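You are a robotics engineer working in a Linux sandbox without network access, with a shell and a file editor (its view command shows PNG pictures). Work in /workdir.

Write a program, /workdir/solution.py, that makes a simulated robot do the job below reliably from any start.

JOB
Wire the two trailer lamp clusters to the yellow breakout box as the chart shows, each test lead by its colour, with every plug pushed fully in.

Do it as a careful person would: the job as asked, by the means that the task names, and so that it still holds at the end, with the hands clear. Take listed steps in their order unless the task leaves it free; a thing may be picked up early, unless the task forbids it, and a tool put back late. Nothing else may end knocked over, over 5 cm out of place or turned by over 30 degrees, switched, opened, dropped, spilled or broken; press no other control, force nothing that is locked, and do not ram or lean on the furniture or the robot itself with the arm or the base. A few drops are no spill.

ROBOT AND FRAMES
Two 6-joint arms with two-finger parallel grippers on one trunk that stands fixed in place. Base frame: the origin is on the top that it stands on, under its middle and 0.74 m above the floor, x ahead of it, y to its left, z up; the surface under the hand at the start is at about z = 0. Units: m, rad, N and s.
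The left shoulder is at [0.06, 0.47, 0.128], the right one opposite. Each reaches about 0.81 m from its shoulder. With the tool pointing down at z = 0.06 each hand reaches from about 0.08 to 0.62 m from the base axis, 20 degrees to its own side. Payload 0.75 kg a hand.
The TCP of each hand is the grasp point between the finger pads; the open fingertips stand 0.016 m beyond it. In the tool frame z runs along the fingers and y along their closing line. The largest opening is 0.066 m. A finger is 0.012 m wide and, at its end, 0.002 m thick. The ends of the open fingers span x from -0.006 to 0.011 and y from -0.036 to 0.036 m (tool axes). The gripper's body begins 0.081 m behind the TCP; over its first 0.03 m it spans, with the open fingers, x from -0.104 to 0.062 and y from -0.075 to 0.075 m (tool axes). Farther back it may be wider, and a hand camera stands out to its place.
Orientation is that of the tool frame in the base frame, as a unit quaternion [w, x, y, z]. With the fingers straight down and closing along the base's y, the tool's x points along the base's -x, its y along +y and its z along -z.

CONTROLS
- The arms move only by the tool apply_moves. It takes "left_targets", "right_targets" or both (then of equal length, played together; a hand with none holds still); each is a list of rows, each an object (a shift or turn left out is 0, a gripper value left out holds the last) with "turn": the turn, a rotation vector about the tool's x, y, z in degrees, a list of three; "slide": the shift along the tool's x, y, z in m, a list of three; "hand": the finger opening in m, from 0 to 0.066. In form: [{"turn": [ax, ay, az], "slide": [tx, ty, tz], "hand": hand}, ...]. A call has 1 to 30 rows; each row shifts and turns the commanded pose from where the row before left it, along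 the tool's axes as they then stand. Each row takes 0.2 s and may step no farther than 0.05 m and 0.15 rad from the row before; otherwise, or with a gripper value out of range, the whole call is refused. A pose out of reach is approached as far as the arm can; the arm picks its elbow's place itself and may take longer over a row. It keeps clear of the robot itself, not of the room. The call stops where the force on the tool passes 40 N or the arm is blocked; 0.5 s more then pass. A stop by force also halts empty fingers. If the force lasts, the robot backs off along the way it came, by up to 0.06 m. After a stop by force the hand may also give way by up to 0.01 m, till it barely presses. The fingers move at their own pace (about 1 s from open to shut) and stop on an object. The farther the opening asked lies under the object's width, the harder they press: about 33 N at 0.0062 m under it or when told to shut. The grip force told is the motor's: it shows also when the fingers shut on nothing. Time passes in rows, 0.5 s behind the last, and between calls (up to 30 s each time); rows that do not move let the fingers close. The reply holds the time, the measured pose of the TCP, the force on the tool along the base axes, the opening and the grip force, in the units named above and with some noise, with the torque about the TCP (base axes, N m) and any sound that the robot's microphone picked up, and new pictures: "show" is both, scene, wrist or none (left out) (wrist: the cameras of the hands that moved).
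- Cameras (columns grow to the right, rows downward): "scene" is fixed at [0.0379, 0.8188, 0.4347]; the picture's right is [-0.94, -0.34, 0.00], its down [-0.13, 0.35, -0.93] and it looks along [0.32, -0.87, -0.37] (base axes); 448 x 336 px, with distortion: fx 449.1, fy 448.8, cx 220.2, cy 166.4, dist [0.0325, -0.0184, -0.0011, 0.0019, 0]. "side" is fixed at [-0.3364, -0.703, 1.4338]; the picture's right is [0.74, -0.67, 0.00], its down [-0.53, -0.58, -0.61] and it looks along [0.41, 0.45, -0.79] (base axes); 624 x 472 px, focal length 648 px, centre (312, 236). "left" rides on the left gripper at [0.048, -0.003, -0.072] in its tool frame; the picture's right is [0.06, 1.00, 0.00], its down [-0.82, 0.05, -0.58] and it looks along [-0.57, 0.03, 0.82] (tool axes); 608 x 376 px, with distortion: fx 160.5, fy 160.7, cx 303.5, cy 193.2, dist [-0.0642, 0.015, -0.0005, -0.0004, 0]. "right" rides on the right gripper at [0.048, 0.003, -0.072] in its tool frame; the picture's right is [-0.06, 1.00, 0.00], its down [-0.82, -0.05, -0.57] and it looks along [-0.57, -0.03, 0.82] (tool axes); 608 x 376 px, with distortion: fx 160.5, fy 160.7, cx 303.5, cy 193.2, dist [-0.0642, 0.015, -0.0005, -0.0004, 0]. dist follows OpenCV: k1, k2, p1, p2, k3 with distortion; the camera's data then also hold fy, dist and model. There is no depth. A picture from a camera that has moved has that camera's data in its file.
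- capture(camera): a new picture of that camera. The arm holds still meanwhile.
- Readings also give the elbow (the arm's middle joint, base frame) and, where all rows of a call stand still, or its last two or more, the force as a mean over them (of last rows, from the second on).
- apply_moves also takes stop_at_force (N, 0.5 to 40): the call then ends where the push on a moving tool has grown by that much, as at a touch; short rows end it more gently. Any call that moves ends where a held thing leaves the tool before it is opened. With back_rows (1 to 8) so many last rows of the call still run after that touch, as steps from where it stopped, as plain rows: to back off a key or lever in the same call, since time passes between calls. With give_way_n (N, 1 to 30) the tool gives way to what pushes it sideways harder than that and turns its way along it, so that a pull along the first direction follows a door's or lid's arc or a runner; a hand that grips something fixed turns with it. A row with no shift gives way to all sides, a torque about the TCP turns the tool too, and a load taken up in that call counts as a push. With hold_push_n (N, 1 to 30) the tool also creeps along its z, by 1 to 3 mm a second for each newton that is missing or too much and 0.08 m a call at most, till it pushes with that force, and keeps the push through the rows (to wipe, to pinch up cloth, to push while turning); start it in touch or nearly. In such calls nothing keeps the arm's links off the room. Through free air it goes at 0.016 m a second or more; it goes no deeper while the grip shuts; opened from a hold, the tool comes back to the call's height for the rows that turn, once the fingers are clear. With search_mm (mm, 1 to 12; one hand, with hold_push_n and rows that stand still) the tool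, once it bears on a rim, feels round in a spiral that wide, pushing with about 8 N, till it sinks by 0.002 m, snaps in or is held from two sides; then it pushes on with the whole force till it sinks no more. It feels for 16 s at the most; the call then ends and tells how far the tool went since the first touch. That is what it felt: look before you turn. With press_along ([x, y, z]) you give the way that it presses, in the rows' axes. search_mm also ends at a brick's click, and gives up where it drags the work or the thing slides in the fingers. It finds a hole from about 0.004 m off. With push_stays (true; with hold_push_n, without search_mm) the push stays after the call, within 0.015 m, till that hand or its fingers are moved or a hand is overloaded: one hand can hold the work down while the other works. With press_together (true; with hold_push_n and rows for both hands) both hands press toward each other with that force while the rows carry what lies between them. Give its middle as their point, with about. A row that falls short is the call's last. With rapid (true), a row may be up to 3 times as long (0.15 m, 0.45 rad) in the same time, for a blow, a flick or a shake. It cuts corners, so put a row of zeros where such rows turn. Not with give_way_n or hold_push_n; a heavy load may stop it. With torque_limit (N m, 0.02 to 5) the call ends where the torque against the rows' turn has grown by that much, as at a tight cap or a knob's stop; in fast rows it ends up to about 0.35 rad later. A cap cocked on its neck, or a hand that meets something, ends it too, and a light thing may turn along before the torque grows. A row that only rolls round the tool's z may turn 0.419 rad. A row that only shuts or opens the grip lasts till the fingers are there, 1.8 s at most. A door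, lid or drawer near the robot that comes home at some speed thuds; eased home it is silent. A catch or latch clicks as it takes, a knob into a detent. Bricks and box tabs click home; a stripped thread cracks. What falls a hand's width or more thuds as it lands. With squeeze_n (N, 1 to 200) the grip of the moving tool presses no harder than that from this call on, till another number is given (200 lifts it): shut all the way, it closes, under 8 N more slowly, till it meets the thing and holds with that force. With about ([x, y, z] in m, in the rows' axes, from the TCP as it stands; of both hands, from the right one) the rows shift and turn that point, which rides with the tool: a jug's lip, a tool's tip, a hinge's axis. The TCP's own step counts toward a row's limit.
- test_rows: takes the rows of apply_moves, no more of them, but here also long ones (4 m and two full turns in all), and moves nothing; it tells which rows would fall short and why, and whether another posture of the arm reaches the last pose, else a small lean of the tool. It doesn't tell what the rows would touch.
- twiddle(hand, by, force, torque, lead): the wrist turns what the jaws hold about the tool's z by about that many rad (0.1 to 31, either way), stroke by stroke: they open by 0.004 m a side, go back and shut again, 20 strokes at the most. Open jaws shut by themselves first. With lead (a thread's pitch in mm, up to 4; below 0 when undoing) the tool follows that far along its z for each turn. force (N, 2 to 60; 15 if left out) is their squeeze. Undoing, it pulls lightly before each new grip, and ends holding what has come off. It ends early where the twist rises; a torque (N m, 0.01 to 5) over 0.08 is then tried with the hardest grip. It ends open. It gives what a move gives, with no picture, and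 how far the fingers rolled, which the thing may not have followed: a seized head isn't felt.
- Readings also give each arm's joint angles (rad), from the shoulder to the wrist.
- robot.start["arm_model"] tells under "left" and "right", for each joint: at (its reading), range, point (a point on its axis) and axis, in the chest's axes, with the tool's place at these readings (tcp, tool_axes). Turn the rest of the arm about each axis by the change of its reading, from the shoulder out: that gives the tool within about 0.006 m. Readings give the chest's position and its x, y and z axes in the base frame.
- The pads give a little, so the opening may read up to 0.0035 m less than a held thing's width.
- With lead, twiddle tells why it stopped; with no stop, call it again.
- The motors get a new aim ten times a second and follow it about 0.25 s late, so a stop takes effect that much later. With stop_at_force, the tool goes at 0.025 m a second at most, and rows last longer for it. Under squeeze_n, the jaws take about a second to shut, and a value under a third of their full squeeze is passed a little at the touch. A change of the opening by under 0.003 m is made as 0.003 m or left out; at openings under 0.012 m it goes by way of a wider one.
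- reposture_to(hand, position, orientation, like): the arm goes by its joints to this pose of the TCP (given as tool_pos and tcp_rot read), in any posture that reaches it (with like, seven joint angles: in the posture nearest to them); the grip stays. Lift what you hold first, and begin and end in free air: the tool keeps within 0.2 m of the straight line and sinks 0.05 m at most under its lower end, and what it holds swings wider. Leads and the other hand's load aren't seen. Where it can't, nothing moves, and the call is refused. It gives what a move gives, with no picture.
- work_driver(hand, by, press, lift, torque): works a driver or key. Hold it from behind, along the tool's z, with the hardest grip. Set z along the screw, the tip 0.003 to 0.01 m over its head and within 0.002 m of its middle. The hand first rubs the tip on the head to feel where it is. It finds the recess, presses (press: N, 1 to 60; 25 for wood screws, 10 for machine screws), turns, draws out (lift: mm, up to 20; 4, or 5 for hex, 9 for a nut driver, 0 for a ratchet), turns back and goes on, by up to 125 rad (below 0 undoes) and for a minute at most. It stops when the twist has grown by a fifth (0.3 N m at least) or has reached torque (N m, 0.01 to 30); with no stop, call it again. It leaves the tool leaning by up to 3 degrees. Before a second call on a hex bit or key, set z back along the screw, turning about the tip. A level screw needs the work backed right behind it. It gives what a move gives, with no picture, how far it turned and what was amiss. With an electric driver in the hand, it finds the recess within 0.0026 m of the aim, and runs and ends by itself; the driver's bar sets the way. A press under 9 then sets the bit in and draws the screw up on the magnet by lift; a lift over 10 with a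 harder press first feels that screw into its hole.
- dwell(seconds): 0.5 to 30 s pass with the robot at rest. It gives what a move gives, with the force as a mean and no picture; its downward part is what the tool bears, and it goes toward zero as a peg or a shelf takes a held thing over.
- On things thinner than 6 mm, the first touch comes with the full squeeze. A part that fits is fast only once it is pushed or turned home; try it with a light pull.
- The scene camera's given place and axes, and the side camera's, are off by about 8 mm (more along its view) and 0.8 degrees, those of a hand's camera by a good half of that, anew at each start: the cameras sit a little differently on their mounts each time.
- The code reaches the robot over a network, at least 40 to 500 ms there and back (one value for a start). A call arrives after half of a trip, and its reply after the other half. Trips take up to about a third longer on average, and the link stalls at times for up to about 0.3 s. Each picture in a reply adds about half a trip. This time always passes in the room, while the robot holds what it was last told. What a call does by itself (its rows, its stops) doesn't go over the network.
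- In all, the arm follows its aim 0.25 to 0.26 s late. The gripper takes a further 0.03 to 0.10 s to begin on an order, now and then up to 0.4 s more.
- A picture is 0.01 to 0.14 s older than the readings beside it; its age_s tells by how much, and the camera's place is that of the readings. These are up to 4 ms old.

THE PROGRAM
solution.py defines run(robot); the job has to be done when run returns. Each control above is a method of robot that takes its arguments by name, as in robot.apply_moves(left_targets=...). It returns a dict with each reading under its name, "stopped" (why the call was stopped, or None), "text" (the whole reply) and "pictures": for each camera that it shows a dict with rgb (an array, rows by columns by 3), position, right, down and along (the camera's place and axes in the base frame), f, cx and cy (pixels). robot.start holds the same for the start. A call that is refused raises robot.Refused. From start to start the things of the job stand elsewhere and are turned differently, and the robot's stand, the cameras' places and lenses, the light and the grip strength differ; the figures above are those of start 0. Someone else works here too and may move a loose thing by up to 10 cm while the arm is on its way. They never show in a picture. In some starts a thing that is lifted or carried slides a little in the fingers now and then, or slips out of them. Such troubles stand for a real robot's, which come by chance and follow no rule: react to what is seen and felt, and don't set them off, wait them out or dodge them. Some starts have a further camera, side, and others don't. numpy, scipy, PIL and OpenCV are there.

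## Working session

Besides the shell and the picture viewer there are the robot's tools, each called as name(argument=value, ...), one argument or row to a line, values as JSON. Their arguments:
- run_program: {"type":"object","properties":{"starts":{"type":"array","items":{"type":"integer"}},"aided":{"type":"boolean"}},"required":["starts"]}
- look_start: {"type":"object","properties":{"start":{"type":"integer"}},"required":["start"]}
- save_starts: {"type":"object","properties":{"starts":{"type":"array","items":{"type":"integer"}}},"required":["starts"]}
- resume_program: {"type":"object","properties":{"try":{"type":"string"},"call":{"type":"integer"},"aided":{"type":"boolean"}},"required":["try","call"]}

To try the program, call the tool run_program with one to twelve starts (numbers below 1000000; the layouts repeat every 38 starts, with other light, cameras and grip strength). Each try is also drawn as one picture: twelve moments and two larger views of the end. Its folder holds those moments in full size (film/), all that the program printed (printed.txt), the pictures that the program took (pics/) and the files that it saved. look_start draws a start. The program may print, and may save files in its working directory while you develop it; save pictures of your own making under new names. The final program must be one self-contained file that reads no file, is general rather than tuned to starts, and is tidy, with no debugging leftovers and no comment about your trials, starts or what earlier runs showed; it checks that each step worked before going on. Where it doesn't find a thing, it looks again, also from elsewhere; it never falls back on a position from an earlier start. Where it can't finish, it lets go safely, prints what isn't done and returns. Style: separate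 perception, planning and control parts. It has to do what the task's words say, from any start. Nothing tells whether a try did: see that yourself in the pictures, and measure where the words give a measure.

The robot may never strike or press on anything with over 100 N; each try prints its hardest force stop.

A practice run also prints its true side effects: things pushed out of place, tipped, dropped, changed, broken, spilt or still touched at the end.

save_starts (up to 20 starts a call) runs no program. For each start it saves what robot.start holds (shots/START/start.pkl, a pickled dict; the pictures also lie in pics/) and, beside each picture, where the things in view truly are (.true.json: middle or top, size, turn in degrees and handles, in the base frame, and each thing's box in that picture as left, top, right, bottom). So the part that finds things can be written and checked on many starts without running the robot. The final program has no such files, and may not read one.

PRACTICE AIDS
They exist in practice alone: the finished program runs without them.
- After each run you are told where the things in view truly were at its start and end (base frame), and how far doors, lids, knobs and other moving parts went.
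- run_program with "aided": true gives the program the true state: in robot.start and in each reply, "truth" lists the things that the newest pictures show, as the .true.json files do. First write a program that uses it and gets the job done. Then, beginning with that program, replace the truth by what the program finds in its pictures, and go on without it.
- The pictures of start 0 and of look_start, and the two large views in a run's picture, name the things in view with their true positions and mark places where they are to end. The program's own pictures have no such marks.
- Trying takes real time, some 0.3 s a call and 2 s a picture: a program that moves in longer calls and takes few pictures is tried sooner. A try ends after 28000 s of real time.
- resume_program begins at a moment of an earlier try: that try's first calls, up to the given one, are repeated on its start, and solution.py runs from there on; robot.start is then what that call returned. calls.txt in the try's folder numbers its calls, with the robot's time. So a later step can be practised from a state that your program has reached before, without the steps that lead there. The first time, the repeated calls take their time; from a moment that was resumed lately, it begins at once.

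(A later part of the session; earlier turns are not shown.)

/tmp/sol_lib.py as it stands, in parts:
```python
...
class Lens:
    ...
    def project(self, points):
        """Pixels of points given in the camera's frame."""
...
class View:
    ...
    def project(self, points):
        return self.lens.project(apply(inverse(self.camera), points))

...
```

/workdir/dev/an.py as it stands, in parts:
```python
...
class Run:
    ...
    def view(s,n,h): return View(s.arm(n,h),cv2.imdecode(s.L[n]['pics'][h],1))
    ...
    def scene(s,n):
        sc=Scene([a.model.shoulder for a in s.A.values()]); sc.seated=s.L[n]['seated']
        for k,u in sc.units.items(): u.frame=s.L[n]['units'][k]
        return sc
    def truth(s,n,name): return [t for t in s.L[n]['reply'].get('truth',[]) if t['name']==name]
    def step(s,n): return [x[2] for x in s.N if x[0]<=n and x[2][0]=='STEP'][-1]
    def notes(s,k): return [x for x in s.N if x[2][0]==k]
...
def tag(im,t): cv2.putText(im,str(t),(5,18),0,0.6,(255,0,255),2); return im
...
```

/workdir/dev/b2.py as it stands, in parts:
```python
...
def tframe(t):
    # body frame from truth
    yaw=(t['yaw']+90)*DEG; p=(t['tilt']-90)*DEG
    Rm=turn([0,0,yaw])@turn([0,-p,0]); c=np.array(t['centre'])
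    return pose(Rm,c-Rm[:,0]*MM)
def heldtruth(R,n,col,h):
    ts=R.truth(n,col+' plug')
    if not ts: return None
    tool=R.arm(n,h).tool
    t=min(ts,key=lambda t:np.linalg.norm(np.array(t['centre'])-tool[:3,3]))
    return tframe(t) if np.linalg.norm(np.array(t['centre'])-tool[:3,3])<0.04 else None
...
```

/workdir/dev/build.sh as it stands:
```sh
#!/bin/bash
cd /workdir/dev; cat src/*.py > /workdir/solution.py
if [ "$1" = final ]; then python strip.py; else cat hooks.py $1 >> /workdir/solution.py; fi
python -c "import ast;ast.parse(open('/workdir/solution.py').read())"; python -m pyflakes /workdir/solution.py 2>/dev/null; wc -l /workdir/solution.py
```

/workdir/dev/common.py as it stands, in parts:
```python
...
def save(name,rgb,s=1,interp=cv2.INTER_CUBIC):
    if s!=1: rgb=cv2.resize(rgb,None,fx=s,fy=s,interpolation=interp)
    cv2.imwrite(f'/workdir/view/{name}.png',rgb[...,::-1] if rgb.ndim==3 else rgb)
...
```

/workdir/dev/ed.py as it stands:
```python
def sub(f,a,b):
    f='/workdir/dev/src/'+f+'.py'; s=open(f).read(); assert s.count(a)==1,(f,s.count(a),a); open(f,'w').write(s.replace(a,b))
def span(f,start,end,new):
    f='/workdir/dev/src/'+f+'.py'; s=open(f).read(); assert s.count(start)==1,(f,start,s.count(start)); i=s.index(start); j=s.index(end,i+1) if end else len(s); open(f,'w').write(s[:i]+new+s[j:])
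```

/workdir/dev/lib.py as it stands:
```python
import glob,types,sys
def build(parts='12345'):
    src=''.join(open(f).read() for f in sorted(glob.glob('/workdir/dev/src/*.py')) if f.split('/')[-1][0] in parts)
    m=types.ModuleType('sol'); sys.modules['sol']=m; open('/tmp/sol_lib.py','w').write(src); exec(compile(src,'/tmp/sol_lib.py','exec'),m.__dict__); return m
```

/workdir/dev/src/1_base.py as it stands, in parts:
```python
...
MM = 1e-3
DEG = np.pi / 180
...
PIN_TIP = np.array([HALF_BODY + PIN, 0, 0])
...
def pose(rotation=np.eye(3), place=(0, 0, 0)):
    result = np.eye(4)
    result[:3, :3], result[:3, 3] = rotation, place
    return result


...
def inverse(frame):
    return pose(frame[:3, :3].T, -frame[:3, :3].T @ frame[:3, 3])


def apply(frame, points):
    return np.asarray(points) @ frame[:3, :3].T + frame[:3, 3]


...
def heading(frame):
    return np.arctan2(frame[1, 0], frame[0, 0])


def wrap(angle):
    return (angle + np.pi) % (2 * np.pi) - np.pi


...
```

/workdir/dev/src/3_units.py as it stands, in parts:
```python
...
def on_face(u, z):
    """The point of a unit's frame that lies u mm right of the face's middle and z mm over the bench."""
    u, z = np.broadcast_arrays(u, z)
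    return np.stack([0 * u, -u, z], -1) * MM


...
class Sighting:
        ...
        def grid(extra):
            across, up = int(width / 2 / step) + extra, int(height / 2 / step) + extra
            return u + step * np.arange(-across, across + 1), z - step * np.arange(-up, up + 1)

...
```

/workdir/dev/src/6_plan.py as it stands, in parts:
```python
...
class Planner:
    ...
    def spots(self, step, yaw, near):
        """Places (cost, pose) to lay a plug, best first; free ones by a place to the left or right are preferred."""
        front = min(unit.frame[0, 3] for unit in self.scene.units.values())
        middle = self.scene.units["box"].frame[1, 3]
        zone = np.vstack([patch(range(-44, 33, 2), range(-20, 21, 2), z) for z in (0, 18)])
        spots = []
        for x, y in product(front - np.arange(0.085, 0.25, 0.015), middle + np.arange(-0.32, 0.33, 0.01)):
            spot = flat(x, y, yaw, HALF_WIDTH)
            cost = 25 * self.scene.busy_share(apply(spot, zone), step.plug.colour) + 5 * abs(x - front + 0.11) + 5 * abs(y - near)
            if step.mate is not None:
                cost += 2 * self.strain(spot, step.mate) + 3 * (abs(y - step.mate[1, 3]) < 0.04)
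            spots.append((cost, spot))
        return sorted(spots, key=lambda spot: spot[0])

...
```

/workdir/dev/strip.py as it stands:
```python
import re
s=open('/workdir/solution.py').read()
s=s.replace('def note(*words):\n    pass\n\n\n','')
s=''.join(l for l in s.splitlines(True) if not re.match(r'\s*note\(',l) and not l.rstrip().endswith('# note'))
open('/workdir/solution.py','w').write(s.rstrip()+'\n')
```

```bash
cd /workdir/dev; cat src/8*.py
```

```text
# ======================================================================================
# The work: looking
# ======================================================================================

CLEAR_HEIGHT = 0.095

# Views of the bench: distance before the box, lean of the fingers (degrees), distance of each hand from the middle, height.
BENCH_VIEWS = ((0.125, 30, 0.125, 0.2), (0.17, 8, 0.17, 0.2), (0.24, 0, 0.22, 0.2), (0.14, 15, 0.27, 0.19),
               (0.13, 15, 0.11, 0.16), (0.29, -5, 0.13, 0.2))

# Low views of the units that show the arms' errors as they are in a grip: distance before the box, to the left, lean, yaw.
SLANT_VIEWS = ((0.16, -0.07, 45, -80), (0.115, 0, 30, -55), (0.17, 0, 40, 0), (0.115, 0, 10, 55), (0.16, 0.07, 45, 80))


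def note(*words):
    pass


def raised(arm):
    """The tool's pose drawn back along its fingers till it clears the plugs and cords."""
    tool = arm.tool
    return backed(tool, max(0.0, CLEAR_HEIGHT - tool[2, 3]) / max(0.5, -tool[2, 2]))


def parked(arm):
    return pose(tilted(5 * DEG), [0.24, 0.02 + 0.41 * arm.side, 0.26])


def facing(unit, left, back=0.085, roll=0.0):
    """The tool's pose for a close look at a unit's face, at a distance to the left of its middle."""
    return unit.frame @ pose(turn([-roll, 0, 0]) @ tilted(45 * DEG), [-back, left, 0.115])


class Lookout:
    """Takes the hands' cameras where they have to look, and keeps the scene up to date."""

    def __init__(self, rig, scene):
        self.rig, self.scene, self.arms = rig, scene, rig.arms

    def look_from(self, goals):
        self.rig.move({arm: [raised(arm), goal] for arm, goal in zip(self.arms, goals)}, opening=WIDE_OPEN, look=True)
        return [arm.view for arm in self.arms]

    def recover(self):
        """Ties the command of each arm that was stopped to a known pose again."""
        for arm in self.arms:
            if arm.adrift:
                self.rig.move({arm: [raised(arm)]})
                self.rig.anchor(arm, moved(arm.tool, [0, 0, 0.04]))

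    def calibrate_cameras(self):
        """Finds where the cameras sit on the hands, from how they see the fingers."""
        for arm in self.arms:
            self.rig.anchor(arm, pose(tilted(0), [0.24, 0.24 * arm.side, 0.22]))
        fits = {arm: [] for arm in self.arms}
        for x, y in ((0.22, 0.225), (0.2, 0.17), (0.25, 0.2)):
            shots = {arm: [] for arm in self.arms}
            for opening in (WIDE_OPEN, NARROW_OPEN):
                self.rig.move({arm: [pose(tilted(-25 * DEG), [x, 0.025 + y * arm.side, 0.12])] for arm in self.arms}, opening=opening)
                self.rig.drive({arm: [] for arm in self.arms}, look=True)
                for arm in self.arms:
                    shots[arm].append((arm.opening, arm.view.rgb))
            for arm in self.arms:
                fits[arm].append(fit_mount(arm.lens, arm.mount, shots[arm]))
                note("mount", arm.name, fits[arm][-1][1])
            best = {arm: max(fits[arm], key=lambda fit: fit[1]) for arm in self.arms}
            if all(agreement > 0.8 for _, agreement in best.values()):
                break
        for arm in self.arms:
            arm.mount = best[arm][0]

    def first_sightings(self, x, y):
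        """Looks for the units anywhere ahead. Returns the views and what they show, or None if a unit is missing."""
        units, sightings = self.scene.units, []
        views = self.look_from([pose(tilted(45 * DEG), [x, y + 0.13 * arm.side, 0.15]) for arm in self.arms])
        for view in views:
            for unit in (units["box"], units[view.arm.name]):
                _, in_camera = search_face(view, unit, rolls=(-6, -3, 0, 3, 6), rise=40)
                seen = sight_marks(view, unit, in_camera, 8, least=0.6)
                note("search", view.arm.name, unit.name, len(seen), (view.camera @ in_camera)[:3, 3])
                if len(seen) >= 4:
                    unit.frame = flat(*(view.camera @ in_camera)[:2, 3])
                    sightings += seen
        if {s.unit.name for s in sightings} != set(units) or len({id(s.view) for s in sightings}) < 2:
            return None
        return views, sightings

    def close_views(self):
        """Close views of all sockets."""
        left, box, right = (self.scene.units[name] for name in ("left", "box", "right"))
        return self.look_from([facing(left, 0), facing(box, -0.08)]) + self.look_from([facing(box, 0.05), facing(right, 0)])

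    def slant_views(self):
        """Views of the units from as many of the slant poses as the arms can take."""
        x, y = self.scene.units["box"].frame[:2, 3]
        views = []
        for back, left, tilt, yaw in SLANT_VIEWS:
            goals = [pose(tilted(tilt * DEG, yaw * DEG), [x - back, y + left + 0.15 * arm.side, 0.1]) for arm in self.arms]
            try:
                views += self.look_from([goal if arm.model.reaches(goal) else parked(arm) for arm, goal in zip(self.arms, goals)])
            except Mishap as mishap:
                note("MISHAP", mishap)
                self.recover()
        return views

    def survey(self):
        """Finds the units, and from them the errors of the arms' readings."""
        for x, y in ((0.29, 0.035), (0.26, 0.09), (0.26, -0.02), (0.31, 0.05)):
            first = self.first_sightings(x, y)
            if first is None:
                continue
            calibrate(first[1])
            views = first[0]
            for more, reach in ((self.close_views, 12), (self.slant_views, 12), (list, 4)):
                views += more()
                sightings = [s for view, unit in product(views, self.scene.units.values())
                             for s in sight_marks(view, unit, inverse(view.camera) @ unit.frame, reach)]
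                calibrate(sightings or first[1])
            misfits = np.array([np.linalg.norm(s.view.project(apply(s.unit.frame, s.point)) - s.pixel) for s in sightings])
            note("calibrated", len(sightings), np.sum(misfits < 1), [(*u.frame[:2, 3], heading(u.frame) / DEG) for u in self.scene.units.values()])
            if np.sum(misfits < 1) > max(50, 0.85 * len(misfits)):
                return
            for arm in self.arms:
                arm.model.errors = 0 * arm.model.errors
        raise Mishap("the box and the lamp clusters were not found")

    def follow_units(self, views):
        """Checks that the units still stand where they did, and looks for those that don't."""
        scene = self.scene
        for unit in scene.units.values():
            counts = [track_unit(view, unit, unit.frame, 10, [0.004, 0.004, 0.002, 0.03], scene.seated)[1] for view in views]
            if sum(counts) >= 2:
                continue
            middle = scene.units["box"].frame[:3, 3]
            for back in (0.2, 0.16):
                goals = [pose(tilted(45 * DEG), [middle[0] - back, middle[1] + 0.13 * arm.side, 0.16]) for arm in self.arms]
                found = (find_moved_unit(view, unit, scene.seated) for view in self.look_from(goals))
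                frame = next((frame for frame in found if frame is not None), None)
                note("refind", unit.name, counts, None if frame is None else (frame - unit.frame)[:2, 3] / MM)
                if frame is not None:
                    unit.frame = flat(*frame[:2, 3], heading(frame))
                    break

    def find_plugs(self):
        """Looks at the bench from more and more places, till all loose plugs are seen well."""
        scene = self.scene
        scene.benches, found = [], []
        for index, (back, tilt, spread, height) in enumerate(BENCH_VIEWS):
            x, y = scene.units["box"].frame[:2, 3]
            views = self.look_from([pose(tilted(tilt * DEG), [x - back, y + spread * arm.side, height]) for arm in self.arms])
            if index == 0:
                self.follow_units(views)
            for view in views:
                bench = BenchView(view, scene.obstacles(3 * MM))
                scene.benches.append(bench)
                found += [plug for colour in CHART if scene.open_sockets(colour) for plug in bench.plugs(colour)]
            scene.take_in(found)
            if index > 0 and sum(plug.score > 0.62 for plug in scene.plugs) + len(scene.seated) == len(COLOUR_OF):
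                break
        note("plugs", index + 1, [(p.colour[:3], *np.round(p.place * 100), round(heading(p.frame) / DEG), p.score) for p in scene.plugs])

    def check_sockets(self):
        """Reopens each socket whose ring is in plain view, for no plug is in it."""
        for view, unit in product(self.close_views(), self.scene.units.values()):
            for sighting in sight_marks(view, unit, inverse(view.camera) @ unit.frame, 4, least=0.85):
                if sighting.mark[0] == "ring":
                    note("EMPTY", unit.name, sighting.mark)
                    self.scene.seated.discard((unit.name, sighting.mark[1]))


# ======================================================================================
# The work: handling a plug
# ======================================================================================

# Where the pin is aimed, left of and above the socket's middle, at each try.
AIMS = np.array([(0, 0), (0, 1.5), (0, -2), (2, 0), (-2, 0)]) * MM

# Turning the pin breaks its friction, so that it creeps in under less force than would slide a unit along the bench.
FIRST_FORCE, SAFE_FORCE, MOST_FORCE = 5, 9, 17
MOST_STROKES = 90


class Handling:
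    """Carries out one step."""

    def __init__(self, rig, planner, step):
        self.rig, self.planner, self.scene, self.step = rig, planner, planner.scene, replace(step)
        self.arm, self.grip, self.colour = step.arm, step.grip, step.plug.colour
        self.holding = False

    def perform(self):
        try:
            self.pick(self.planner.run_in(self.step, self.hover()))
            if self.step.spot is None:
                self.seat()
            else:
                self.lay(self.step.spot, 0.08, self.rig.carry)
        finally:
            self.finish()

    def finish(self):
        """Leaves the hand empty and clear."""
        try:
            if self.holding and self.arm.opening > self.grip.widths[0]:
                self.put_aside()
        finally:
            if self.arm.opening < NARROW_OPEN - 4 * MM:
                self.rig.set_opening(self.arm, NARROW_OPEN)
            self.rig.carry(self.arm, [raised(self.arm)])

    def put_aside(self):
        """Lays the plug on a free spot near where it came from or, if a cord doesn't let it get there, right at that place."""
        self.rig.move({self.arm: [raised(self.arm)]})
        found = self.planner.free_spot(self.step, self.step.plug.place[1])
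        note("aside", found and (found[0], found[1][:2, 3]))
        if found:
            with suppress(Mishap):
                self.lay(found[1], 0.08, self.rig.carry)
        if self.holding:
            origin = self.step.plug.frame @ flat(-0.02, 0, self.grip.twist - self.grip.shut.twist)
            self.lay(origin, 0.02, lambda arm, goals: self.rig.move({arm: goals}))

    def hover(self):
        """Goes to just over the plug and finds it anew from there. Returns what is seen of the bench."""
        arm, step = self.arm, self.step
        goals = {other: [parked(other)] for other in self.rig.arms if other is not arm}
        for _ in range(4):
            above = backed(self.grip.on(step.plug.frame), HOVER)
            self.rig.move({**goals, arm: [backed(above, 0.03), above]}, look=True)
            bench = BenchView(arm.view, self.scene.obstacles(3 * MM))
            seen = bench.find_again(step.plug)
            note("hover", seen and (seen.score, (seen.place - step.plug.place) / MM, wrap(heading(seen.frame) - heading(step.plug.frame)) / DEG))
            if seen is None or not self.planner.can_grip(arm, seen.frame, self.grip, 0.8 * LEAST_SLACK):
                break
            gap, step.plug, goals = difference(seen.frame, step.plug.frame), seen, {}
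            if np.linalg.norm(gap[:3]) < 12 * MM and abs(gap[5]) < 12 * DEG:
                return bench
        raise Mishap(f"the {self.colour} plug was not where it could be gripped")

    def pick(self, run_in):
        """Comes down with the fingers together, so that no other cord gets between them, and opens them just over the bench.

        With a run-in, they come down behind the plug, slide forward under the cords that cross it and draw it out backward."""
        arm, rig, plug = self.arm, self.rig, self.step.plug
        ahead = self.grip.ahead(plug.frame)
        tool = moved(self.grip.on(plug.frame), [0, 0, len(self.scene.failed_grips(plug)) % 2 * 2 * MM] - run_in * ahead)
        heel, upward = apply(tool, FINGER_HEEL), tool[:3, 2] / tool[2, 2]
        shut_rises, open_rises = ((18, 9), (4, 0)) if run_in > 20 * MM else ((22, 14), (6, 0))
        rig.move({arm: [backed(tool, HOVER - 5 * MM)]}, opening=2 * MM)
        rig.move({arm: [backed(tool, 0.043)]})
        rig.steer(arm, FINGER_HEEL, [heel + rise * MM * upward for rise in shut_rises])
        rig.set_opening(arm, self.grip.opening)
        rig.steer(arm, FINGER_HEEL, [heel + rise * MM * upward for rise in open_rises])
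        if run_in:
            note("landed", run_in / MM, (apply(arm.tool, FINGER_HEEL) - heel) / MM)
            rig.veer(arm, tool[:3, 2], ahead, 0.3 * run_in)
            heel = heel + run_in * ahead
            note("veered", (apply(arm.tool, FINGER_HEEL) - heel + 0.7 * run_in * ahead) / MM)
            rig.steer(arm, FINGER_HEEL, [heel - share * run_in * ahead for share in (0.4, 0.15, 0)])
        short = apply(arm.tool, FINGER_HEEL) - heel
        note("down", short / MM)
        rig.drive({arm: [moved(arm.command, [0, 0, max(short[2], 0) + MM])]})
        rig.set_opening(arm, 0.0)
        note("grip", arm.opening / MM)
        if not self.grip.widths[0] < arm.opening < self.grip.widths[1]:
            raise Mishap(f"the grip on the {self.colour} plug is not clean")
        self.holding = True
        if run_in:
            rig.veer(arm, ahead, [0, 0, 0.6] - ahead, 0.012)
            rig.drive({arm: [moved(arm.command, [0, 0, 8 * MM] - (WITHDRAWAL - 0.012) * ahead)]})
            note("withdrawn", (apply(arm.tool, FINGER_HEEL) - heel) / MM)

    def arc_to(self, goal):
        """Poses that lift the plug and take it to a goal, high enough that its cord sweeps no other lead along."""
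        start = raised(self.arm)
        gap = difference(goal, start)
        top = moved(start, gap[:3] / 2, gap[3:] / 2)
        top[2, 3] = np.clip(0.07 + 0.45 * np.linalg.norm(gap[:2]), top[2, 3], 0.17)
        return [start, top, goal]

    def lay(self, spot, run_up, move):
        """Lays the plug down going forward, so that its cord trails straight behind it."""
        arm = self.arm
        tool = moved(self.grip.shut.on(spot), [0, 0, 2 * MM])
        slope = np.array([0, 0, 0.06]) - run_up * spot[:3, 0]
        move(arm, self.arc_to(moved(tool, slope)) + [moved(tool, 0.4 * slope)])
        self.rig.steer(arm, np.zeros(3), [tool[:3, 3] + share * slope for share in (0.15, 0)])
        self.rig.set_opening(arm, NARROW_OPEN)
        self.holding = False

    def check_hold(self, unit, left):
        """Looks at the plug against the bench before its socket. Returns its pose in the tool's frame."""
        arm, held = self.arm, inverse(self.grip.shut.on(np.eye(4)))
        for aside in (0, 0.03):
            self.rig.carry(arm, self.arc_to(unit.frame @ pose(tilted(5 * DEG), [-0.14, left + aside * arm.side, 0.1])), look=True)
            shift = measure_hold(arm.view, self.colour, held)
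            note("hold", arm.opening / MM, None if shift is None else shift / MM)
            if shift is not None and arm.opening > self.grip.widths[0] and abs(shift[0]) < 7 * MM and abs(shift[1] + MM) < 5 * MM:
                return held @ pose(place=[shift[0], 0, shift[1]])
        raise Mishap(f"the {self.colour} plug is not held well")

    def sight_unit(self, unit, left):
        """The pose of the socket's unit as this arm sees it from close by."""
        arm = self.arm
        for aside, back in ((0, 0.085), (0.025, 0.1), (-0.025, 0.1)):
            self.rig.carry(arm, [facing(unit, left + aside * arm.side, back, self.step.rolls[0])], look=True)
            frame, agreed = track_unit(arm.view, unit, unit.frame, 10, [0.006, 0.006, 0.002, 0.03], self.scene.seated)
            note("locate", agreed, (frame - unit.frame)[:3, 3] / MM, (heading(frame) - heading(unit.frame)) / DEG)
            if agreed >= (2 if aside else 3):
                unit.frame = flat(*frame[:2, 3], heading(frame))
                return frame
        raise Mishap(f"the {unit.name} unit was not where it had been")

    def aim(self, unit, frame, held, offset):
        """Steers the pin's tip to the socket's mouth, with a last look past the plug on the way. Returns where the mouth is."""
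        arm, rig, tip = self.arm, self.rig, apply(held, PIN_TIP)
        socket, way = unit.sockets[self.step.socket[1]], frame[:3, 0]
        touching = rolled(frame @ pose(place=socket - PIN_TIP), self.step.rolls[0]) @ inverse(held)
        rig.carry(arm, [moved(touching, [0, 0, 8 * MM] - back * way) for back in (0.062, 0.042)])
        rig.steer(arm, tip, [apply(frame, socket) - back * MM * way for back in (31, 23)], touching[:3, :3], look=True)
        half = np.array([HALF_BODY, HALF_WIDTH, HALF_WIDTH]) + 0.5 * MM
        arm.view.hide(arm.view.clear, arm.tool @ held, -half, half)
        found, agreed = track_unit(arm.view, unit, frame, 5, [0.001, 0.003, 0.003, 0.002], self.scene.seated)
        note("near", agreed, (found - frame)[:3, 3] / MM, (apply(arm.tool, tip) - apply(frame, socket)) / MM)
        mouth = apply(found, socket + [0, *offset])
        rig.steer(arm, tip, [mouth - back * MM * way for back in (15, 9)])
        for back in (5, 4, 3.3, 2.6):
            rig.steer(arm, tip, [mouth - back * MM * way])
            error = apply(arm.tool, tip) - mouth
            if np.linalg.norm(np.cross(error, way)) < 0.7 * MM:
                break
        note("aim", back, error / MM, difference(arm.tool, touching)[3:] / DEG)
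        rig.steer(arm, tip, [mouth + MM * way])
        return mouth

    def wriggle_in(self, push, start):
        """Rolls the plug to and fro, with just the force that keeps it creeping in, till it snaps home or gets nowhere."""
        stroke = self.step.rolls[1] - self.step.rolls[0]
        force, depths = FIRST_FORCE, []
        push.press(3, 0.0)
        push.press(force, 0.0)
        self.trace = [f"{start / MM:.1f}"]  # note
        for index in range(MOST_STROKES):
            depths.append(start + push.advance)
            self.trace.append(f"{force:.0f}:{depths[-1] / MM:.1f}" if index % 2 == 0 else "")  # note
            if "snap" in self.rig.heard:
                return
            if index >= 2 and index % 2 == 0:
                missed = depths[-1] < min(2 + index / 2, 5) * MM
                if missed or depths[-1] > PIN + 15 * MM or index >= 12 and depths[-1] - depths[-13] < 0.6 * MM:
                    return
                gain = depths[-1] - depths[-3]
                force += 1 if gain < 0.8 * MM else -1 if gain > 2 * MM else 0
                force = np.clip(force, FIRST_FORCE, MOST_FORCE if depths[-1] < PIN + 3 * MM else SAFE_FORCE)
            push.press(force, (index + 1) % 2 * stroke)

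    def wriggle_out(self, push, start):
        stroke = self.step.rolls[1] - self.step.rolls[0]
        for index in range(MOST_STROKES // 2):
            if start + push.advance < 3 * MM:
                break
            push.press(-min(FIRST_FORCE + index / 2, MOST_FORCE), stroke - push.roll)

    def push_home(self, tip, direction, mouth):
        """Pushes the plug in till it snaps home. If it doesn't, draws it out again and returns False."""
        push = Push(self.rig, self.arm, tip, direction)
        start = (push.start - mouth) @ direction
        self.rig.heard = ""
        with suppress(Mishap):
            self.wriggle_in(push, start)
        note("push", " ".join(w for w in getattr(self, "trace", []) if w), f"{(start + push.advance) / MM:.1f}", "SNAP" if "snap" in self.rig.heard else "MISS")
        if "snap" not in self.rig.heard:
            self.wriggle_out(push, start)
            return False
        self.holding = False
        self.scene.seated.add(self.step.socket)
        push.press(0, push.roll)
        return True

    def seat(self):
        unit = self.scene.units[self.step.socket[0]]
        left = unit.sockets[self.step.socket[1]][1]
        for offset in AIMS:
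            held = self.check_hold(unit, left)
            frame = self.sight_unit(unit, left)
            if self.push_home(apply(held, PIN_TIP), frame[:3, 0], self.aim(unit, frame, held, offset)):
                return
            self.rig.carry(self.arm, [moved(self.arm.tool, [0, 0, 5 * MM] - 0.035 * frame[:3, 0])])
        raise Mishap(f"the {self.colour} plug did not go into its socket")


# ======================================================================================
# The work: the whole job
# ======================================================================================

MOST_STEPS = 50


class Job:
    def __init__(self, robot):
        self.rig = Rig(robot)
        self.arms = self.rig.arms
        self.scene = Scene([arm.model.shoulder for arm in self.arms])
        self.planner, self.lookout = Planner(self.scene, self.arms), Lookout(self.rig, self.scene)
        self.current = None

    @property
    def done(self):
        return len(self.scene.seated) == len(COLOUR_OF)

    def next_plug(self):
        """Moves one plug. Returns False if there is none that can be moved."""
        self.lookout.find_plugs()
        step = self.planner.next_step(self.current)
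        if step is None:
            return False
        self.current = step.plug.colour
        note("STEP", self.current, step.arm.name, step.socket, step.plug.place, heading(step.plug.frame) / DEG, (step.grip.tilt / DEG, step.grip.twist / DEG, step.grip.back), step.rolls / DEG if step.spot is None else ("to", step.spot[:2, 3]), step.cost, self.scene.clutter(step.plug))
        try:
            Handling(self.rig, self.planner, step).perform()
        except Mishap:
            self.scene.failures.append(step)
            raise
        return True

    def wire(self):
        idle = 0
        for _ in range(MOST_STEPS):
            try:
                self.lookout.recover()
                if self.done:
                    self.lookout.check_sockets()
                if self.done or idle == 2:
                    return
                idle = 0 if self.next_plug() else idle + 1
            except Mishap as mishap:
                note("MISHAP", mishap)
                print(f"Trying anew: {mishap}.")

    def work(self):
        try:
            self.lookout.calibrate_cameras()
            self.lookout.survey()
            self.wire()
            self.rig.move({arm: [raised(arm), parked(arm)] for arm in self.arms}, opening=WIDE_OPEN)
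        except Mishap as mishap:
            print(f"Stopped: {mishap}.")
        for socket, colour in COLOUR_OF.items():
            if socket not in self.scene.seated:
                print(f"Not done: no {colour} plug is seated in {socket[1]} of the {socket[0]} unit.")


def run(robot):
    Job(robot).work()
```

```bash
cd /workdir/dev; cat an.py b2.py b10.py; grep -E "STEP|hold|locate|near|aim|push" ../runs/032_start20/notes.txt ../runs/032_start26/notes.txt | cut -c1-220
```

```text
from common import *
import lib,types,sys
S=lib.build('1234567'); from sol import *
np.set_printoptions(precision=1,suppress=True,linewidth=200)
class Run:
    def __init__(s,name):
        s.L,s.N=pickle.load(open(f'/workdir/runs/{name}/log2.pkl','rb')); s.st=s.L[0]['reply']; s.A={h:Arm(s.st,h) for h in('left','right')}
    def arm(s,n,h):
        a=s.A[h]; e=s.L[n]; a.update(e['reply']); a.mount,a.model.errors=e['cal'][h]; a.command=e['cmd'][h]; return a
    def view(s,n,h): return View(s.arm(n,h),cv2.imdecode(s.L[n]['pics'][h],1))
    def rgb(s,n,h): return cv2.imdecode(s.L[n]['pics'][h],1)[::-1,::-1].copy()
    def scene(s,n):
        sc=Scene([a.model.shoulder for a in s.A.values()]); sc.seated=s.L[n]['seated']
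        for k,u in sc.units.items(): u.frame=s.L[n]['units'][k]
        return sc
    def truth(s,n,name): return [t for t in s.L[n]['reply'].get('truth',[]) if t['name']==name]
    def step(s,n): return [x[2] for x in s.N if x[0]<=n and x[2][0]=='STEP'][-1]
    def notes(s,k): return [x for x in s.N if x[2][0]==k]
def rv(A,B): return Rotation.from_matrix(A[:3,:3]@B[:3,:3].T).as_rotvec()/DEG
def tag(im,t): cv2.putText(im,str(t),(5,18),0,0.6,(255,0,255),2); return im
def show(R,items,cols=2,box=None,z=1):
    o=[]
    for n,h in items:
        im=R.rgb(n,h)
        if box: im=im[box[1]:box[3],box[0]:box[2]]
        o.append(tag(cv2.resize(im,None,fx=z,fy=z,interpolation=cv2.INTER_CUBIC),f'{n}{h[0]}'))
    save('a',grid(o,cols))
from an import *
def tframe(t):
    # body frame from truth
    yaw=(t['yaw']+90)*DEG; p=(t['tilt']-90)*DEG
    Rm=turn([0,0,yaw])@turn([0,-p,0]); c=np.array(t['centre'])
    return pose(Rm,c-Rm[:,0]*MM)
def heldtruth(R,n,col,h):
    ts=R.truth(n,col+' plug')
    if not ts: return None
    tool=R.arm(n,h).tool
    t=min(ts,key=lambda t:np.linalg.norm(np.array(t['centre'])-tool[:3,3]))
    return tframe(t) if np.linalg.norm(np.array(t['centre'])-tool[:3,3])<0.04 else None
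if __name__=='__main__':
  for name in sys.argv[1:]:
    R=Run(name); seats={}
    for n,t,w in R.notes('push'):
        st=R.step(n)
        if w[-1]=='SNAP':
            f=heldtruth(R,n+2,st[1],st[2])
            if f is not None: seats[st[3]]=f
    aims=R.notes('aim'); pushes=R.notes('push')
    for (n,t,w) in aims:
        st=R.step(n); p=[x for x in pushes if x[0]>n]
        if st[3] not in seats or not p: continue
        seat=seats[st[3]]; mouth=seat@pose(place=[HALF_BODY,0,0]); s=''
        f0=heldtruth(R,n,st[1],st[2])
        if f0 is None: continue
        held=inverse(R.arm(n,st[2]).tool)@f0
        for k in range(n-1,n+5):
            f=heldtruth(R,k,st[1],st[2])
            if f is None: continue
            e=apply(inverse(mouth)@f,PIN_TIP)/MM; r=apply(inverse(mouth)@R.arm(k,st[2]).tool@held,PIN_TIP)/MM
            s+=' %s%2.0f,%2.0f,%2.0f'%('*' if k==n else '',*e)+('' if k<=n else '[%.0f,%.0f,%.0f]'%tuple(r))
        print(n,st[1][:3],st[2][0],st[3][1].ljust(4),'pitch %3.0f'%(np.arcsin(f0[2,0])/DEG),s,p[0][2][-1],len(p[0][2][1].split()))
from b2 import *
AIMS=np.array([(0, 0), (0, 0), (0, 2), (0, -2), (2, 0), (-2, 0)])
rows=[]
for name in sys.argv[1:]:
    R=Run(name); seats={}
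    for n,t,w in R.notes('push'):
        st=R.step(n)
        if w[-1]=='SNAP':
            f=heldtruth(R,n+2,st[1],st[2])
            if f is not None:
                if abs(wrap(heading(f)))>1.5: f=f@pose(turn([0,0,np.pi]))@pose(place=[-2*MM,0,0])
                seats[st[3]]=f
    last=None
    for (n,t,w) in R.notes('aim'):
        st=R.step(n); k=k+1 if st is last else 0; last=st
        if st[3] not in seats: continue
        f=heldtruth(R,n,st[1],st[2])
        if f is None: continue
        if abs(wrap(heading(f)))>1.5:
            t_=min(R.truth(n,st[1]+' plug'),key=lambda t:np.linalg.norm(np.array(t['centre'])-f[:3,3]))
            f=tframe(dict(t_,yaw=t_['yaw']+180,tilt=t_['tilt']))
        e=apply(inverse(seats[st[3]]@pose(place=[HALF_BODY,0,0]))@f,PIN_TIP)/MM
        est=np.array([-w[1],w[2][1]+AIMS[k][0],w[2][2]+AIMS[k][1]+0.15*w[1]])
        near=[x for x in R.notes('near') if x[0]<n][-1][2]; hold=[x for x in R.notes('hold') if x[0]<n][-1][2]
        if abs(e[0])>6 or abs(e[1])>5: continue
        print(name[-2:],n,st[1][:3],st[2][0],st[3][1].ljust(4),'pitch %3.0f'%(np.arcsin(f[2,0])/DEG),'err',e-est,'near',near[1],near[2],'hold',hold[2])
        rows.append(np.r_[e-est,near[2],hold[2],near[1],np.arcsin(f[2,0])/DEG])
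X=np.array(rows); print('mean',X.mean(0)); print('sd',X.std(0)); m=X[:,8]>0
np.set_printoptions(precision=2)
print('with near',X[m,:3].mean(0),X[m,:3].std(0),'without',(X[m,:3]-X[m,3:6]).mean(0),(X[m,:3]-X[m,3:6]).std(0),'none',X[~m,:3].mean(0),X[~m,:3].std(0))
print(np.corrcoef(X.T)[:3])
../runs/032_start20/notes.txt:16 t55 STEP brown left (box,58R) (0.394,0.237) -5 (30,0,0) (10,32) 0.175 0
../runs/032_start20/notes.txt:37 t79 hold 11.8 (1.45,0.479)
../runs/032_start20/notes.txt:39 t82 locate 3 (-0.278,0.0103,-0.309) 0.115
../runs/032_start20/notes.txt:43 t85 near 2 (0.267,1.05,0.55) (-21.6,0.808,-0.442)
../runs/032_start20/notes.txt:47 t88 aim 4 (-3.33,0.476,-0.205) (-0.241,0.117,-0.258)
../runs/032_start20/notes.txt:52 t94 push 1.1 5:1.5 5:0.8 0.8 MISS
../runs/032_start20/notes.txt:58 t99 hold 11.8 (1.45,0.479)
../runs/032_start20/notes.txt:60 t102 locate 4 (0.704,0.266,-0.454) 0.393
../runs/032_start20/notes.txt:64 t105 near 1 (0.0188,1.46,0.37) (-20.2,0.0401,-0.156)
../runs/032_start20/notes.txt:70 t110 aim 2.6 (-2.8,-0.906,1.51) (-0.213,-0.0977,-0.285)
../runs/032_start20/notes.txt:75 t115 push -0.3 5:0.1 5:0.3 0.3 MISS
../runs/032_start20/notes.txt:81 t120 hold 11.8 (1.45,0.479)
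../runs/032_start20/notes.txt:83 t123 locate 3 (-1.04,-0.0998,-0.39) -0.438
../runs/032_start20/notes.txt:87 t127 near 2 (0.323,1.05,1.03) (-22,-0.271,-0.835)
../runs/032_start20/notes.txt:93 t131 aim 2.6 (-2.54,-1.68,0.396) (-0.349,-0.186,-0.687)
../runs/032_start26/notes.txt:16 t64 STEP brown left (box,58R) (0.369,0.205) 16 (30,0,0) (18,38) 0.314 0
../runs/032_start26/notes.txt:37 t96 hold 12 (1.8,-0.506)
../runs/032_start26/notes.txt:39 t100 locate 5 (0.0953,0.424,0.812) 0.245
../runs/032_start26/notes.txt:44 t106 near 2 (-0.0872,0.849,0.291) (-23.3,-0.893,0.248)
../runs/032_start26/notes.txt:49 t112 aim 3.3 (-2.7,-0.119,-0.158) (0.231,0.269,-0.476)
../runs/032_start26/notes.txt:54 t120 push 0.4 5:2.2 5:2.6 2.6 MISS
../runs/032_start26/notes.txt:60 t127 hold 12 (2.06,-0.721)
../runs/032_start26/notes.txt:62 t130 locate 5 (0.326,0.0438,0.906) 0.302
../runs/032_start26/notes.txt:67 t137 near 2 (-0.118,0.607,0.142) (-22.6,-0.398,0.894)
../runs/032_start26/notes.txt:73 t144 aim 2.6 (-2.95,-1.28,0.104) (0.0904,0.281,-0.693)
../runs/032_start26/notes.txt:78 t151 push 1.0 5:1.1 5:1.0 1.0 MISS
../runs/032_start26/notes.txt:84 t158 hold 12 (2.05,-0.713)
../runs/032_start26/notes.txt:86 t162 locate 5 (0.401,0.000496,0.785) -0.134
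../runs/032_start26/notes.txt:91 t168 near 2 (-0.102,0.703,0.0357) (-23.7,-1.32,-0.808)
../runs/032_start26/notes.txt:94 t172 aim 5 (-5.01,-0.278,0.0531) (0.107,0.437,-0.225)
```

```bash
cd /workdir/dev; cat > b14.py <<'E'
from b2 import *
for name in sys.argv[1:]:
    R=Run(name); print(name)
    for (n,t,w) in R.notes('aim'):
        st=R.step(n); s=''
        for k in range(n,min(n+7,len(R.L))):
            f=heldtruth(R,k,st[1],st[2])
            if f is None: continue
            if abs(wrap(heading(f)))>1.5:
                t_=min(R.truth(k,st[1]+' plug'),key=lambda t:np.linalg.norm(np.array(t['centre'])-f[:3,3]))
                f=tframe(dict(t_,yaw=t_['yaw']+180,tilt=t_['tilt']))
            U=R.scene(n).units[st[3][0]]; mouth=U.frame@pose(place=U.sockets[st[3][1]])
            e=apply(inverse(mouth)@f,PIN_TIP)/MM
            s+=' (%.1f %.1f %.1f|p%.0f y%.0f)'%(*e,np.arcsin(f[2,0])/DEG,wrap(heading(f)-heading(mouth))/DEG)
        print(n,st[1][:3],st[2][0],st[3][1].ljust(4),s)
E
python b14.py 032_start20 032_start26 032_start2 032_start9 032_start22 032_start32; python -c "
from an import *
R=Run('032_start20'); print(R.L[47]['reply']['truth'][:3])"
```

```text
032_start20
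47 bro l 58R   (-6.2 2.5 1.5|p1 y0) (-2.2 1.0 2.5|p1 y-1) (-1.2 2.0 1.0|p0 y-1) (-1.2 2.5 1.0|p0 y0) (-2.2 3.0 0.5|p1 y-1) (-2.2 4.5 1.5|p1 y0) (-11.2 13.9 -16.0|p0 y1)
70 bro l 58R   (-6.5 2.3 3.5|p1 y-0) (-3.5 2.3 2.5|p1 y-0) (-3.5 2.3 2.5|p1 y-0) (-2.5 2.2 1.5|p1 y-0) (-2.5 2.2 0.5|p1 y-0) (-2.5 2.2 0.5|p1 y-0) (-9.4 13.7 -17.0|p0 y1)
93 bro l 58R   (-4.8 -0.1 -0.5|p1 y-1) (-0.8 2.9 -0.5|p1 y-1) (-0.8 1.9 0.5|p1 y-1) (1.2 0.9 0.5|p1 y-1) (2.2 0.9 -0.5|p1 y-1) (5.2 0.9 0.5|p1 y-1) (-23.8 11.4 21.5|p-1 y-2)
032_start26
49 bro l 58R   (-8.6 -5.4 1.0|p0 y-1) (-5.6 -5.4 1.0|p0 y-1) (-4.6 -5.4 1.0|p0 y-1) (-4.6 -5.4 1.0|p0 y-1) (-4.6 -4.8 -0.0|p0 y-2) (-3.6 -5.3 -0.0|p0 y-1) (-10.7 6.0 -18.5|p-1 y-0)
73 bro l 58R   (-9.4 -6.4 3.0|p0 y-2) (-5.4 -4.4 2.0|p0 y-2) (-5.4 -4.4 2.0|p0 y-2) (-5.4 -4.4 2.0|p0 y-2) (-5.4 -3.4 -0.0|p0 y-2) (-5.4 -2.9 1.0|p0 y-1) (-11.5 7.5 -17.5|p-1 y0)
94 bro l 58R   (-11.6 -5.0 -1.0|p0 y-0) (-4.6 -4.9 -0.0|p0 y-0) (-4.6 -6.4 -0.0|p0 y-1) (-2.6 -6.4 -0.0|p0 y-1) (-1.6 -6.4 -0.0|p0 y-1) (0.4 -6.3 -0.0|p0 y-1) (-26.5 8.4 11.7|p-14 y-1)
032_start2
44 gre r TURN 
032_start9
48 bro l 58R   (-4.0 -0.2 0.5|p1 y-0) (1.0 -0.2 0.5|p1 y-0) (2.0 -1.2 0.5|p1 y-0) (3.0 -1.3 0.5|p1 y-0) (5.0 -1.3 0.5|p1 y-0) (7.0 -0.7 -0.0|p0 y-1) (-20.1 0.9 18.1|p-2 y-2)
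032_start22
50 bro l 58R   (-7.6 -0.4 1.0|p0 y-0) (-1.6 -0.4 -0.0|p0 y-0) (-0.6 -0.4 1.0|p0 y-0) (-0.6 -0.4 1.0|p0 y-0) (1.4 -1.8 0.5|p1 y-1) (3.4 -1.4 -0.0|p0 y-0) (-26.6 13.2 16.1|p-2 y-1)
032_start32
52 blu l 54G   (-9.5 3.7 1.5|p1 y0) (-3.5 4.7 1.5|p1 y0) (-2.5 3.7 1.5|p1 y0) (-2.5 3.7 -0.0|p0 y0) (-0.5 3.3 -0.0|p0 y-1) (0.5 3.7 -0.0|p0 y0) (-28.0 5.2 25.0|p-11 y-1)
[{'name': 'yellow test lead', 'centre': [0.255, 0.089, 0.003], 'corners': [[0.177, 0.09, 0.002], [0.183, 0.056, 0.002], [0.353, 0.081, 0.007], [0.344, 0.13, 0.007]], 'top_z': 0.007}, {'name': 'yellow plug', 'centre': [0.368, 0.134, 0.007], 'size': [0.013, 0.013, 0.052], 'yaw': -80.0, 'tilt': 90, 'foot_top_z': [0.0, 0.013]}, {'name': 'yellow plug', 'centre': [0.376, 0.085, 0.007], 'size': [0.013, 0.013, 0.052], 'yaw': -81.0, 'tilt': 90, 'foot_top_z': [0.0, 0.013]}]
```

```bash
cd /workdir/dev; for s in 2 9 22 32; do grep -E "STEP|hold|locate|near|aim|push" ../runs/032_start$s/notes.txt | cut -c1-200; done; cat b11.py
```

```text
16 t57 STEP green right (right,TURN) (0.366,-0.0275) 2 (30,0,0) (-0,24) 1.19 0
35 t81 hold 12.1 (-0.331,0.706)
37 t84 locate 6 (0.863,0.358,-0.0663) -0.156
41 t87 near 2 (0.0859,-0.227,0.342) (-21.9,0.877,-0.802)
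44 t90 aim 5 (-4.81,0.145,-0.0696) (-0.219,0.14,0.494)
16 t58 STEP brown left (box,58R) (0.393,0.226) 0 (30,0,0) (0,24) 0 0
37 t85 hold 11.8 (-0.359,0.713)
39 t88 locate 9 (-0.521,0.192,-0.433) -0.0168
43 t92 near 2 (0.114,0.0354,0.52) (-22,-1.43,-0.962)
48 t97 aim 3.3 (-3.55,0.0815,-0.047) (0.122,0.0606,0.12)
16 t63 STEP brown left (box,58R) (0.342,0.176) 9 (30,0,0) (18,38) 0.314 0
36 t93 hold 11.9 (-0.342,-0.27)
39 t97 locate 2 (0.0779,0.455,0.154) 0.181
40 t98 locate 1 (0.106,1.03,0.199) -0.00769
42 t101 locate 4 (-0.604,-0.152,0.375) 0.114
47 t107 near 2 (0.0759,0.638,0.467) (-23.4,-0.56,0.596)
50 t110 aim 5 (-5.11,-0.0285,0.214) (0.238,0.394,0.169)
24 t96 STEP blue left (box,54G) (0.274,-0.0215) 6 (30,0,0) (0,-24) 0.0209 0.00104
43 t122 hold 11.9 (-1.08,1.72)
45 t124 locate 9 (0.1,-0.324,0.281) 0.228
49 t128 near 1 (-0.00341,1.44,0.261) (-22.5,-0.624,0.0144)
52 t131 aim 5 (-5.88,-0.311,0.073) (0.00743,-0.176,0.174)
from b2 import *
o=[]
for name,ns in (('029_start9',[29,819+4,1053]),('029_start2',[289,537]),('029_start20',[67,209,432,639])):
    R=Run(name)
    for n in ns:
        n=min((x[0] for x in R.notes('near')),key=lambda k:abs(k-n)); st=R.step(n); h=st[2]
        v=R.view(n,h); u=R.scene(n).units[st[3][0]]
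        im=cv2.resize(v.rgb,None,fx=3,fy=3,interpolation=cv2.INTER_CUBIC); im[cv2.resize(v.clear,None,fx=3,fy=3)==0]+=20
        for m,(a,z,_,_) in u.marks.items():
            p=v.project(apply(u.frame,on_face(a,z)))*3+1; cv2.circle(im,tuple(p.astype(int)),2,(0,255,255),-1)
        im=im[::-1,::-1][330:720,650:1170].copy(); o.append(tag(im,f'{n} {st[3][1]}'))
save('a',grid(o,3))
```

```bash
cd /workdir/dev; cat > b11.py <<'E'
from b2 import *
o=[]
for name,ns in eval(sys.argv[1]):
    R=Run(name)
    for n in ns:
        n=min((x[0] for x in R.notes('near')),key=lambda k:abs(k-n)); st=R.step(n); h=st[2]
        v=R.view(n,h); u=R.scene(n).units[st[3][0]]; Z=5
        im=cv2.resize(v.rgb,None,fx=Z,fy=Z,interpolation=cv2.INTER_CUBIC); im[cv2.resize(v.clear,None,fx=Z,fy=Z)==0]+=20
        for m,(a,z,_,_) in u.marks.items():
            p=v.project(apply(u.frame,on_face(a,z)))*Z+Z//2; cv2.circle(im,tuple(p.astype(int)),2,(0,255,255),-1)
        c=(v.project(apply(u.frame,u.sockets[st[3][1]]))*Z).astype(int)
        im=im[max(c[1]-170,0):c[1]+170,max(c[0]-260,0):c[0]+260][::-1,::-1].copy(); o.append(tag(im,f'{name[-2:]} {n} {st[3][1]}'))
save('a',grid(o,3))
E
python b11.py "[('032_start20',[43,64]),('032_start26',[44]),('032_start32',[49]),('032_start9',[43]),('032_start2',[41])]"
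```

```text
(no output)
```

View /workdir/view/a.png

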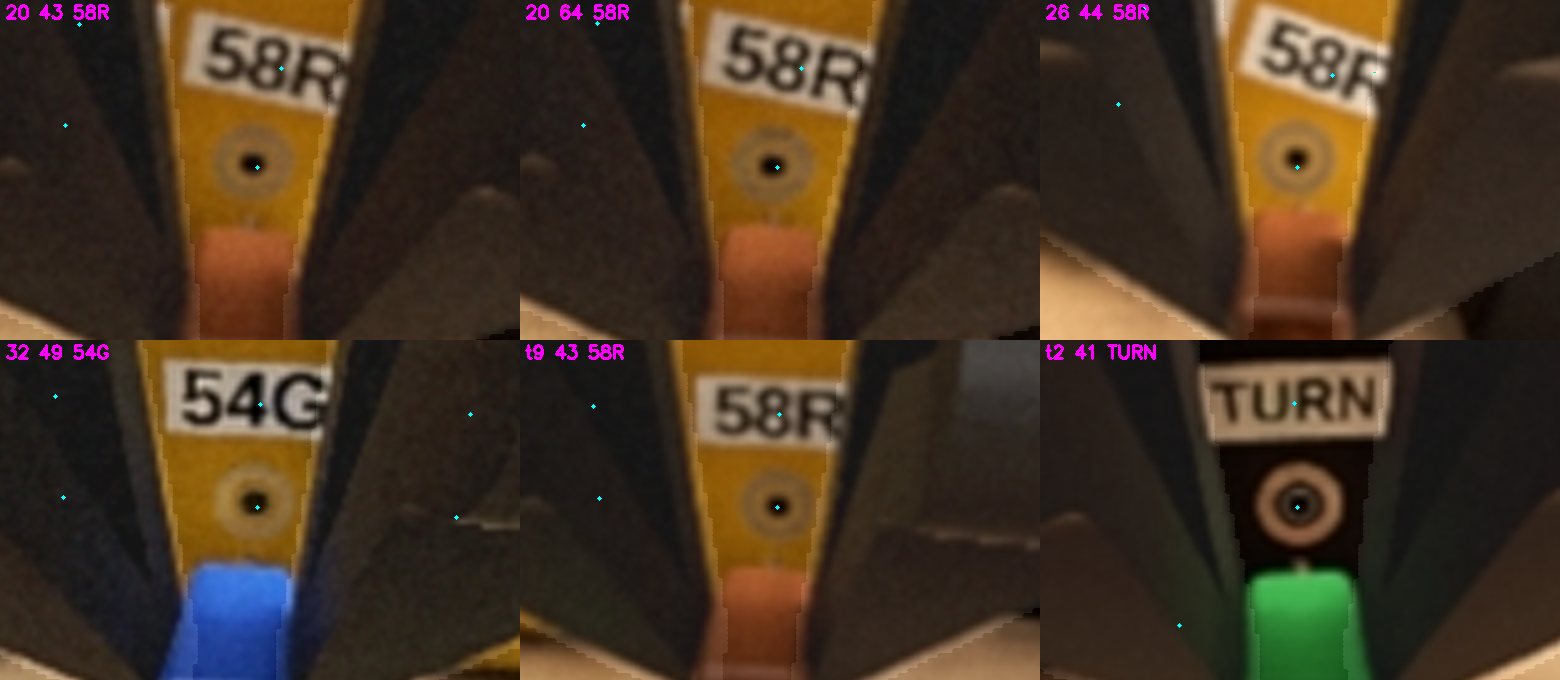

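```bash
cd /workdir/dev; cat > /tmp/e.py <<'E'
from ed import *
sub('8_job','''AIMS = np.array([(0, 0), (0, 1.5), (0, -2), (2, 0), (-2, 0)]) * MM''','''AIMS = np.array([(0, -0.8), (0, -2.3), (-1.8, -0.8), (1.8, -0.8), (0, 1.2)]) * MM''')
sub('8_job','''missed = depths[-1] < min(2 + index / 2, 5) * MM''','''missed = index >= 4 and depths[-1] < min(1 + index / 2, 5) * MM''')
sub('6_plan','''        """Places (cost, pose) to lay a plug, best first; free ones by a place to the left or right are preferred."""''','''        """Places (cost, pose) to lay a plug, best first: free of other leads, and with their y close to near."""''')
E
PYTHONPATH=. python /tmp/e.py; ./build.sh
```

```text
1805 /workdir/solution.py
```

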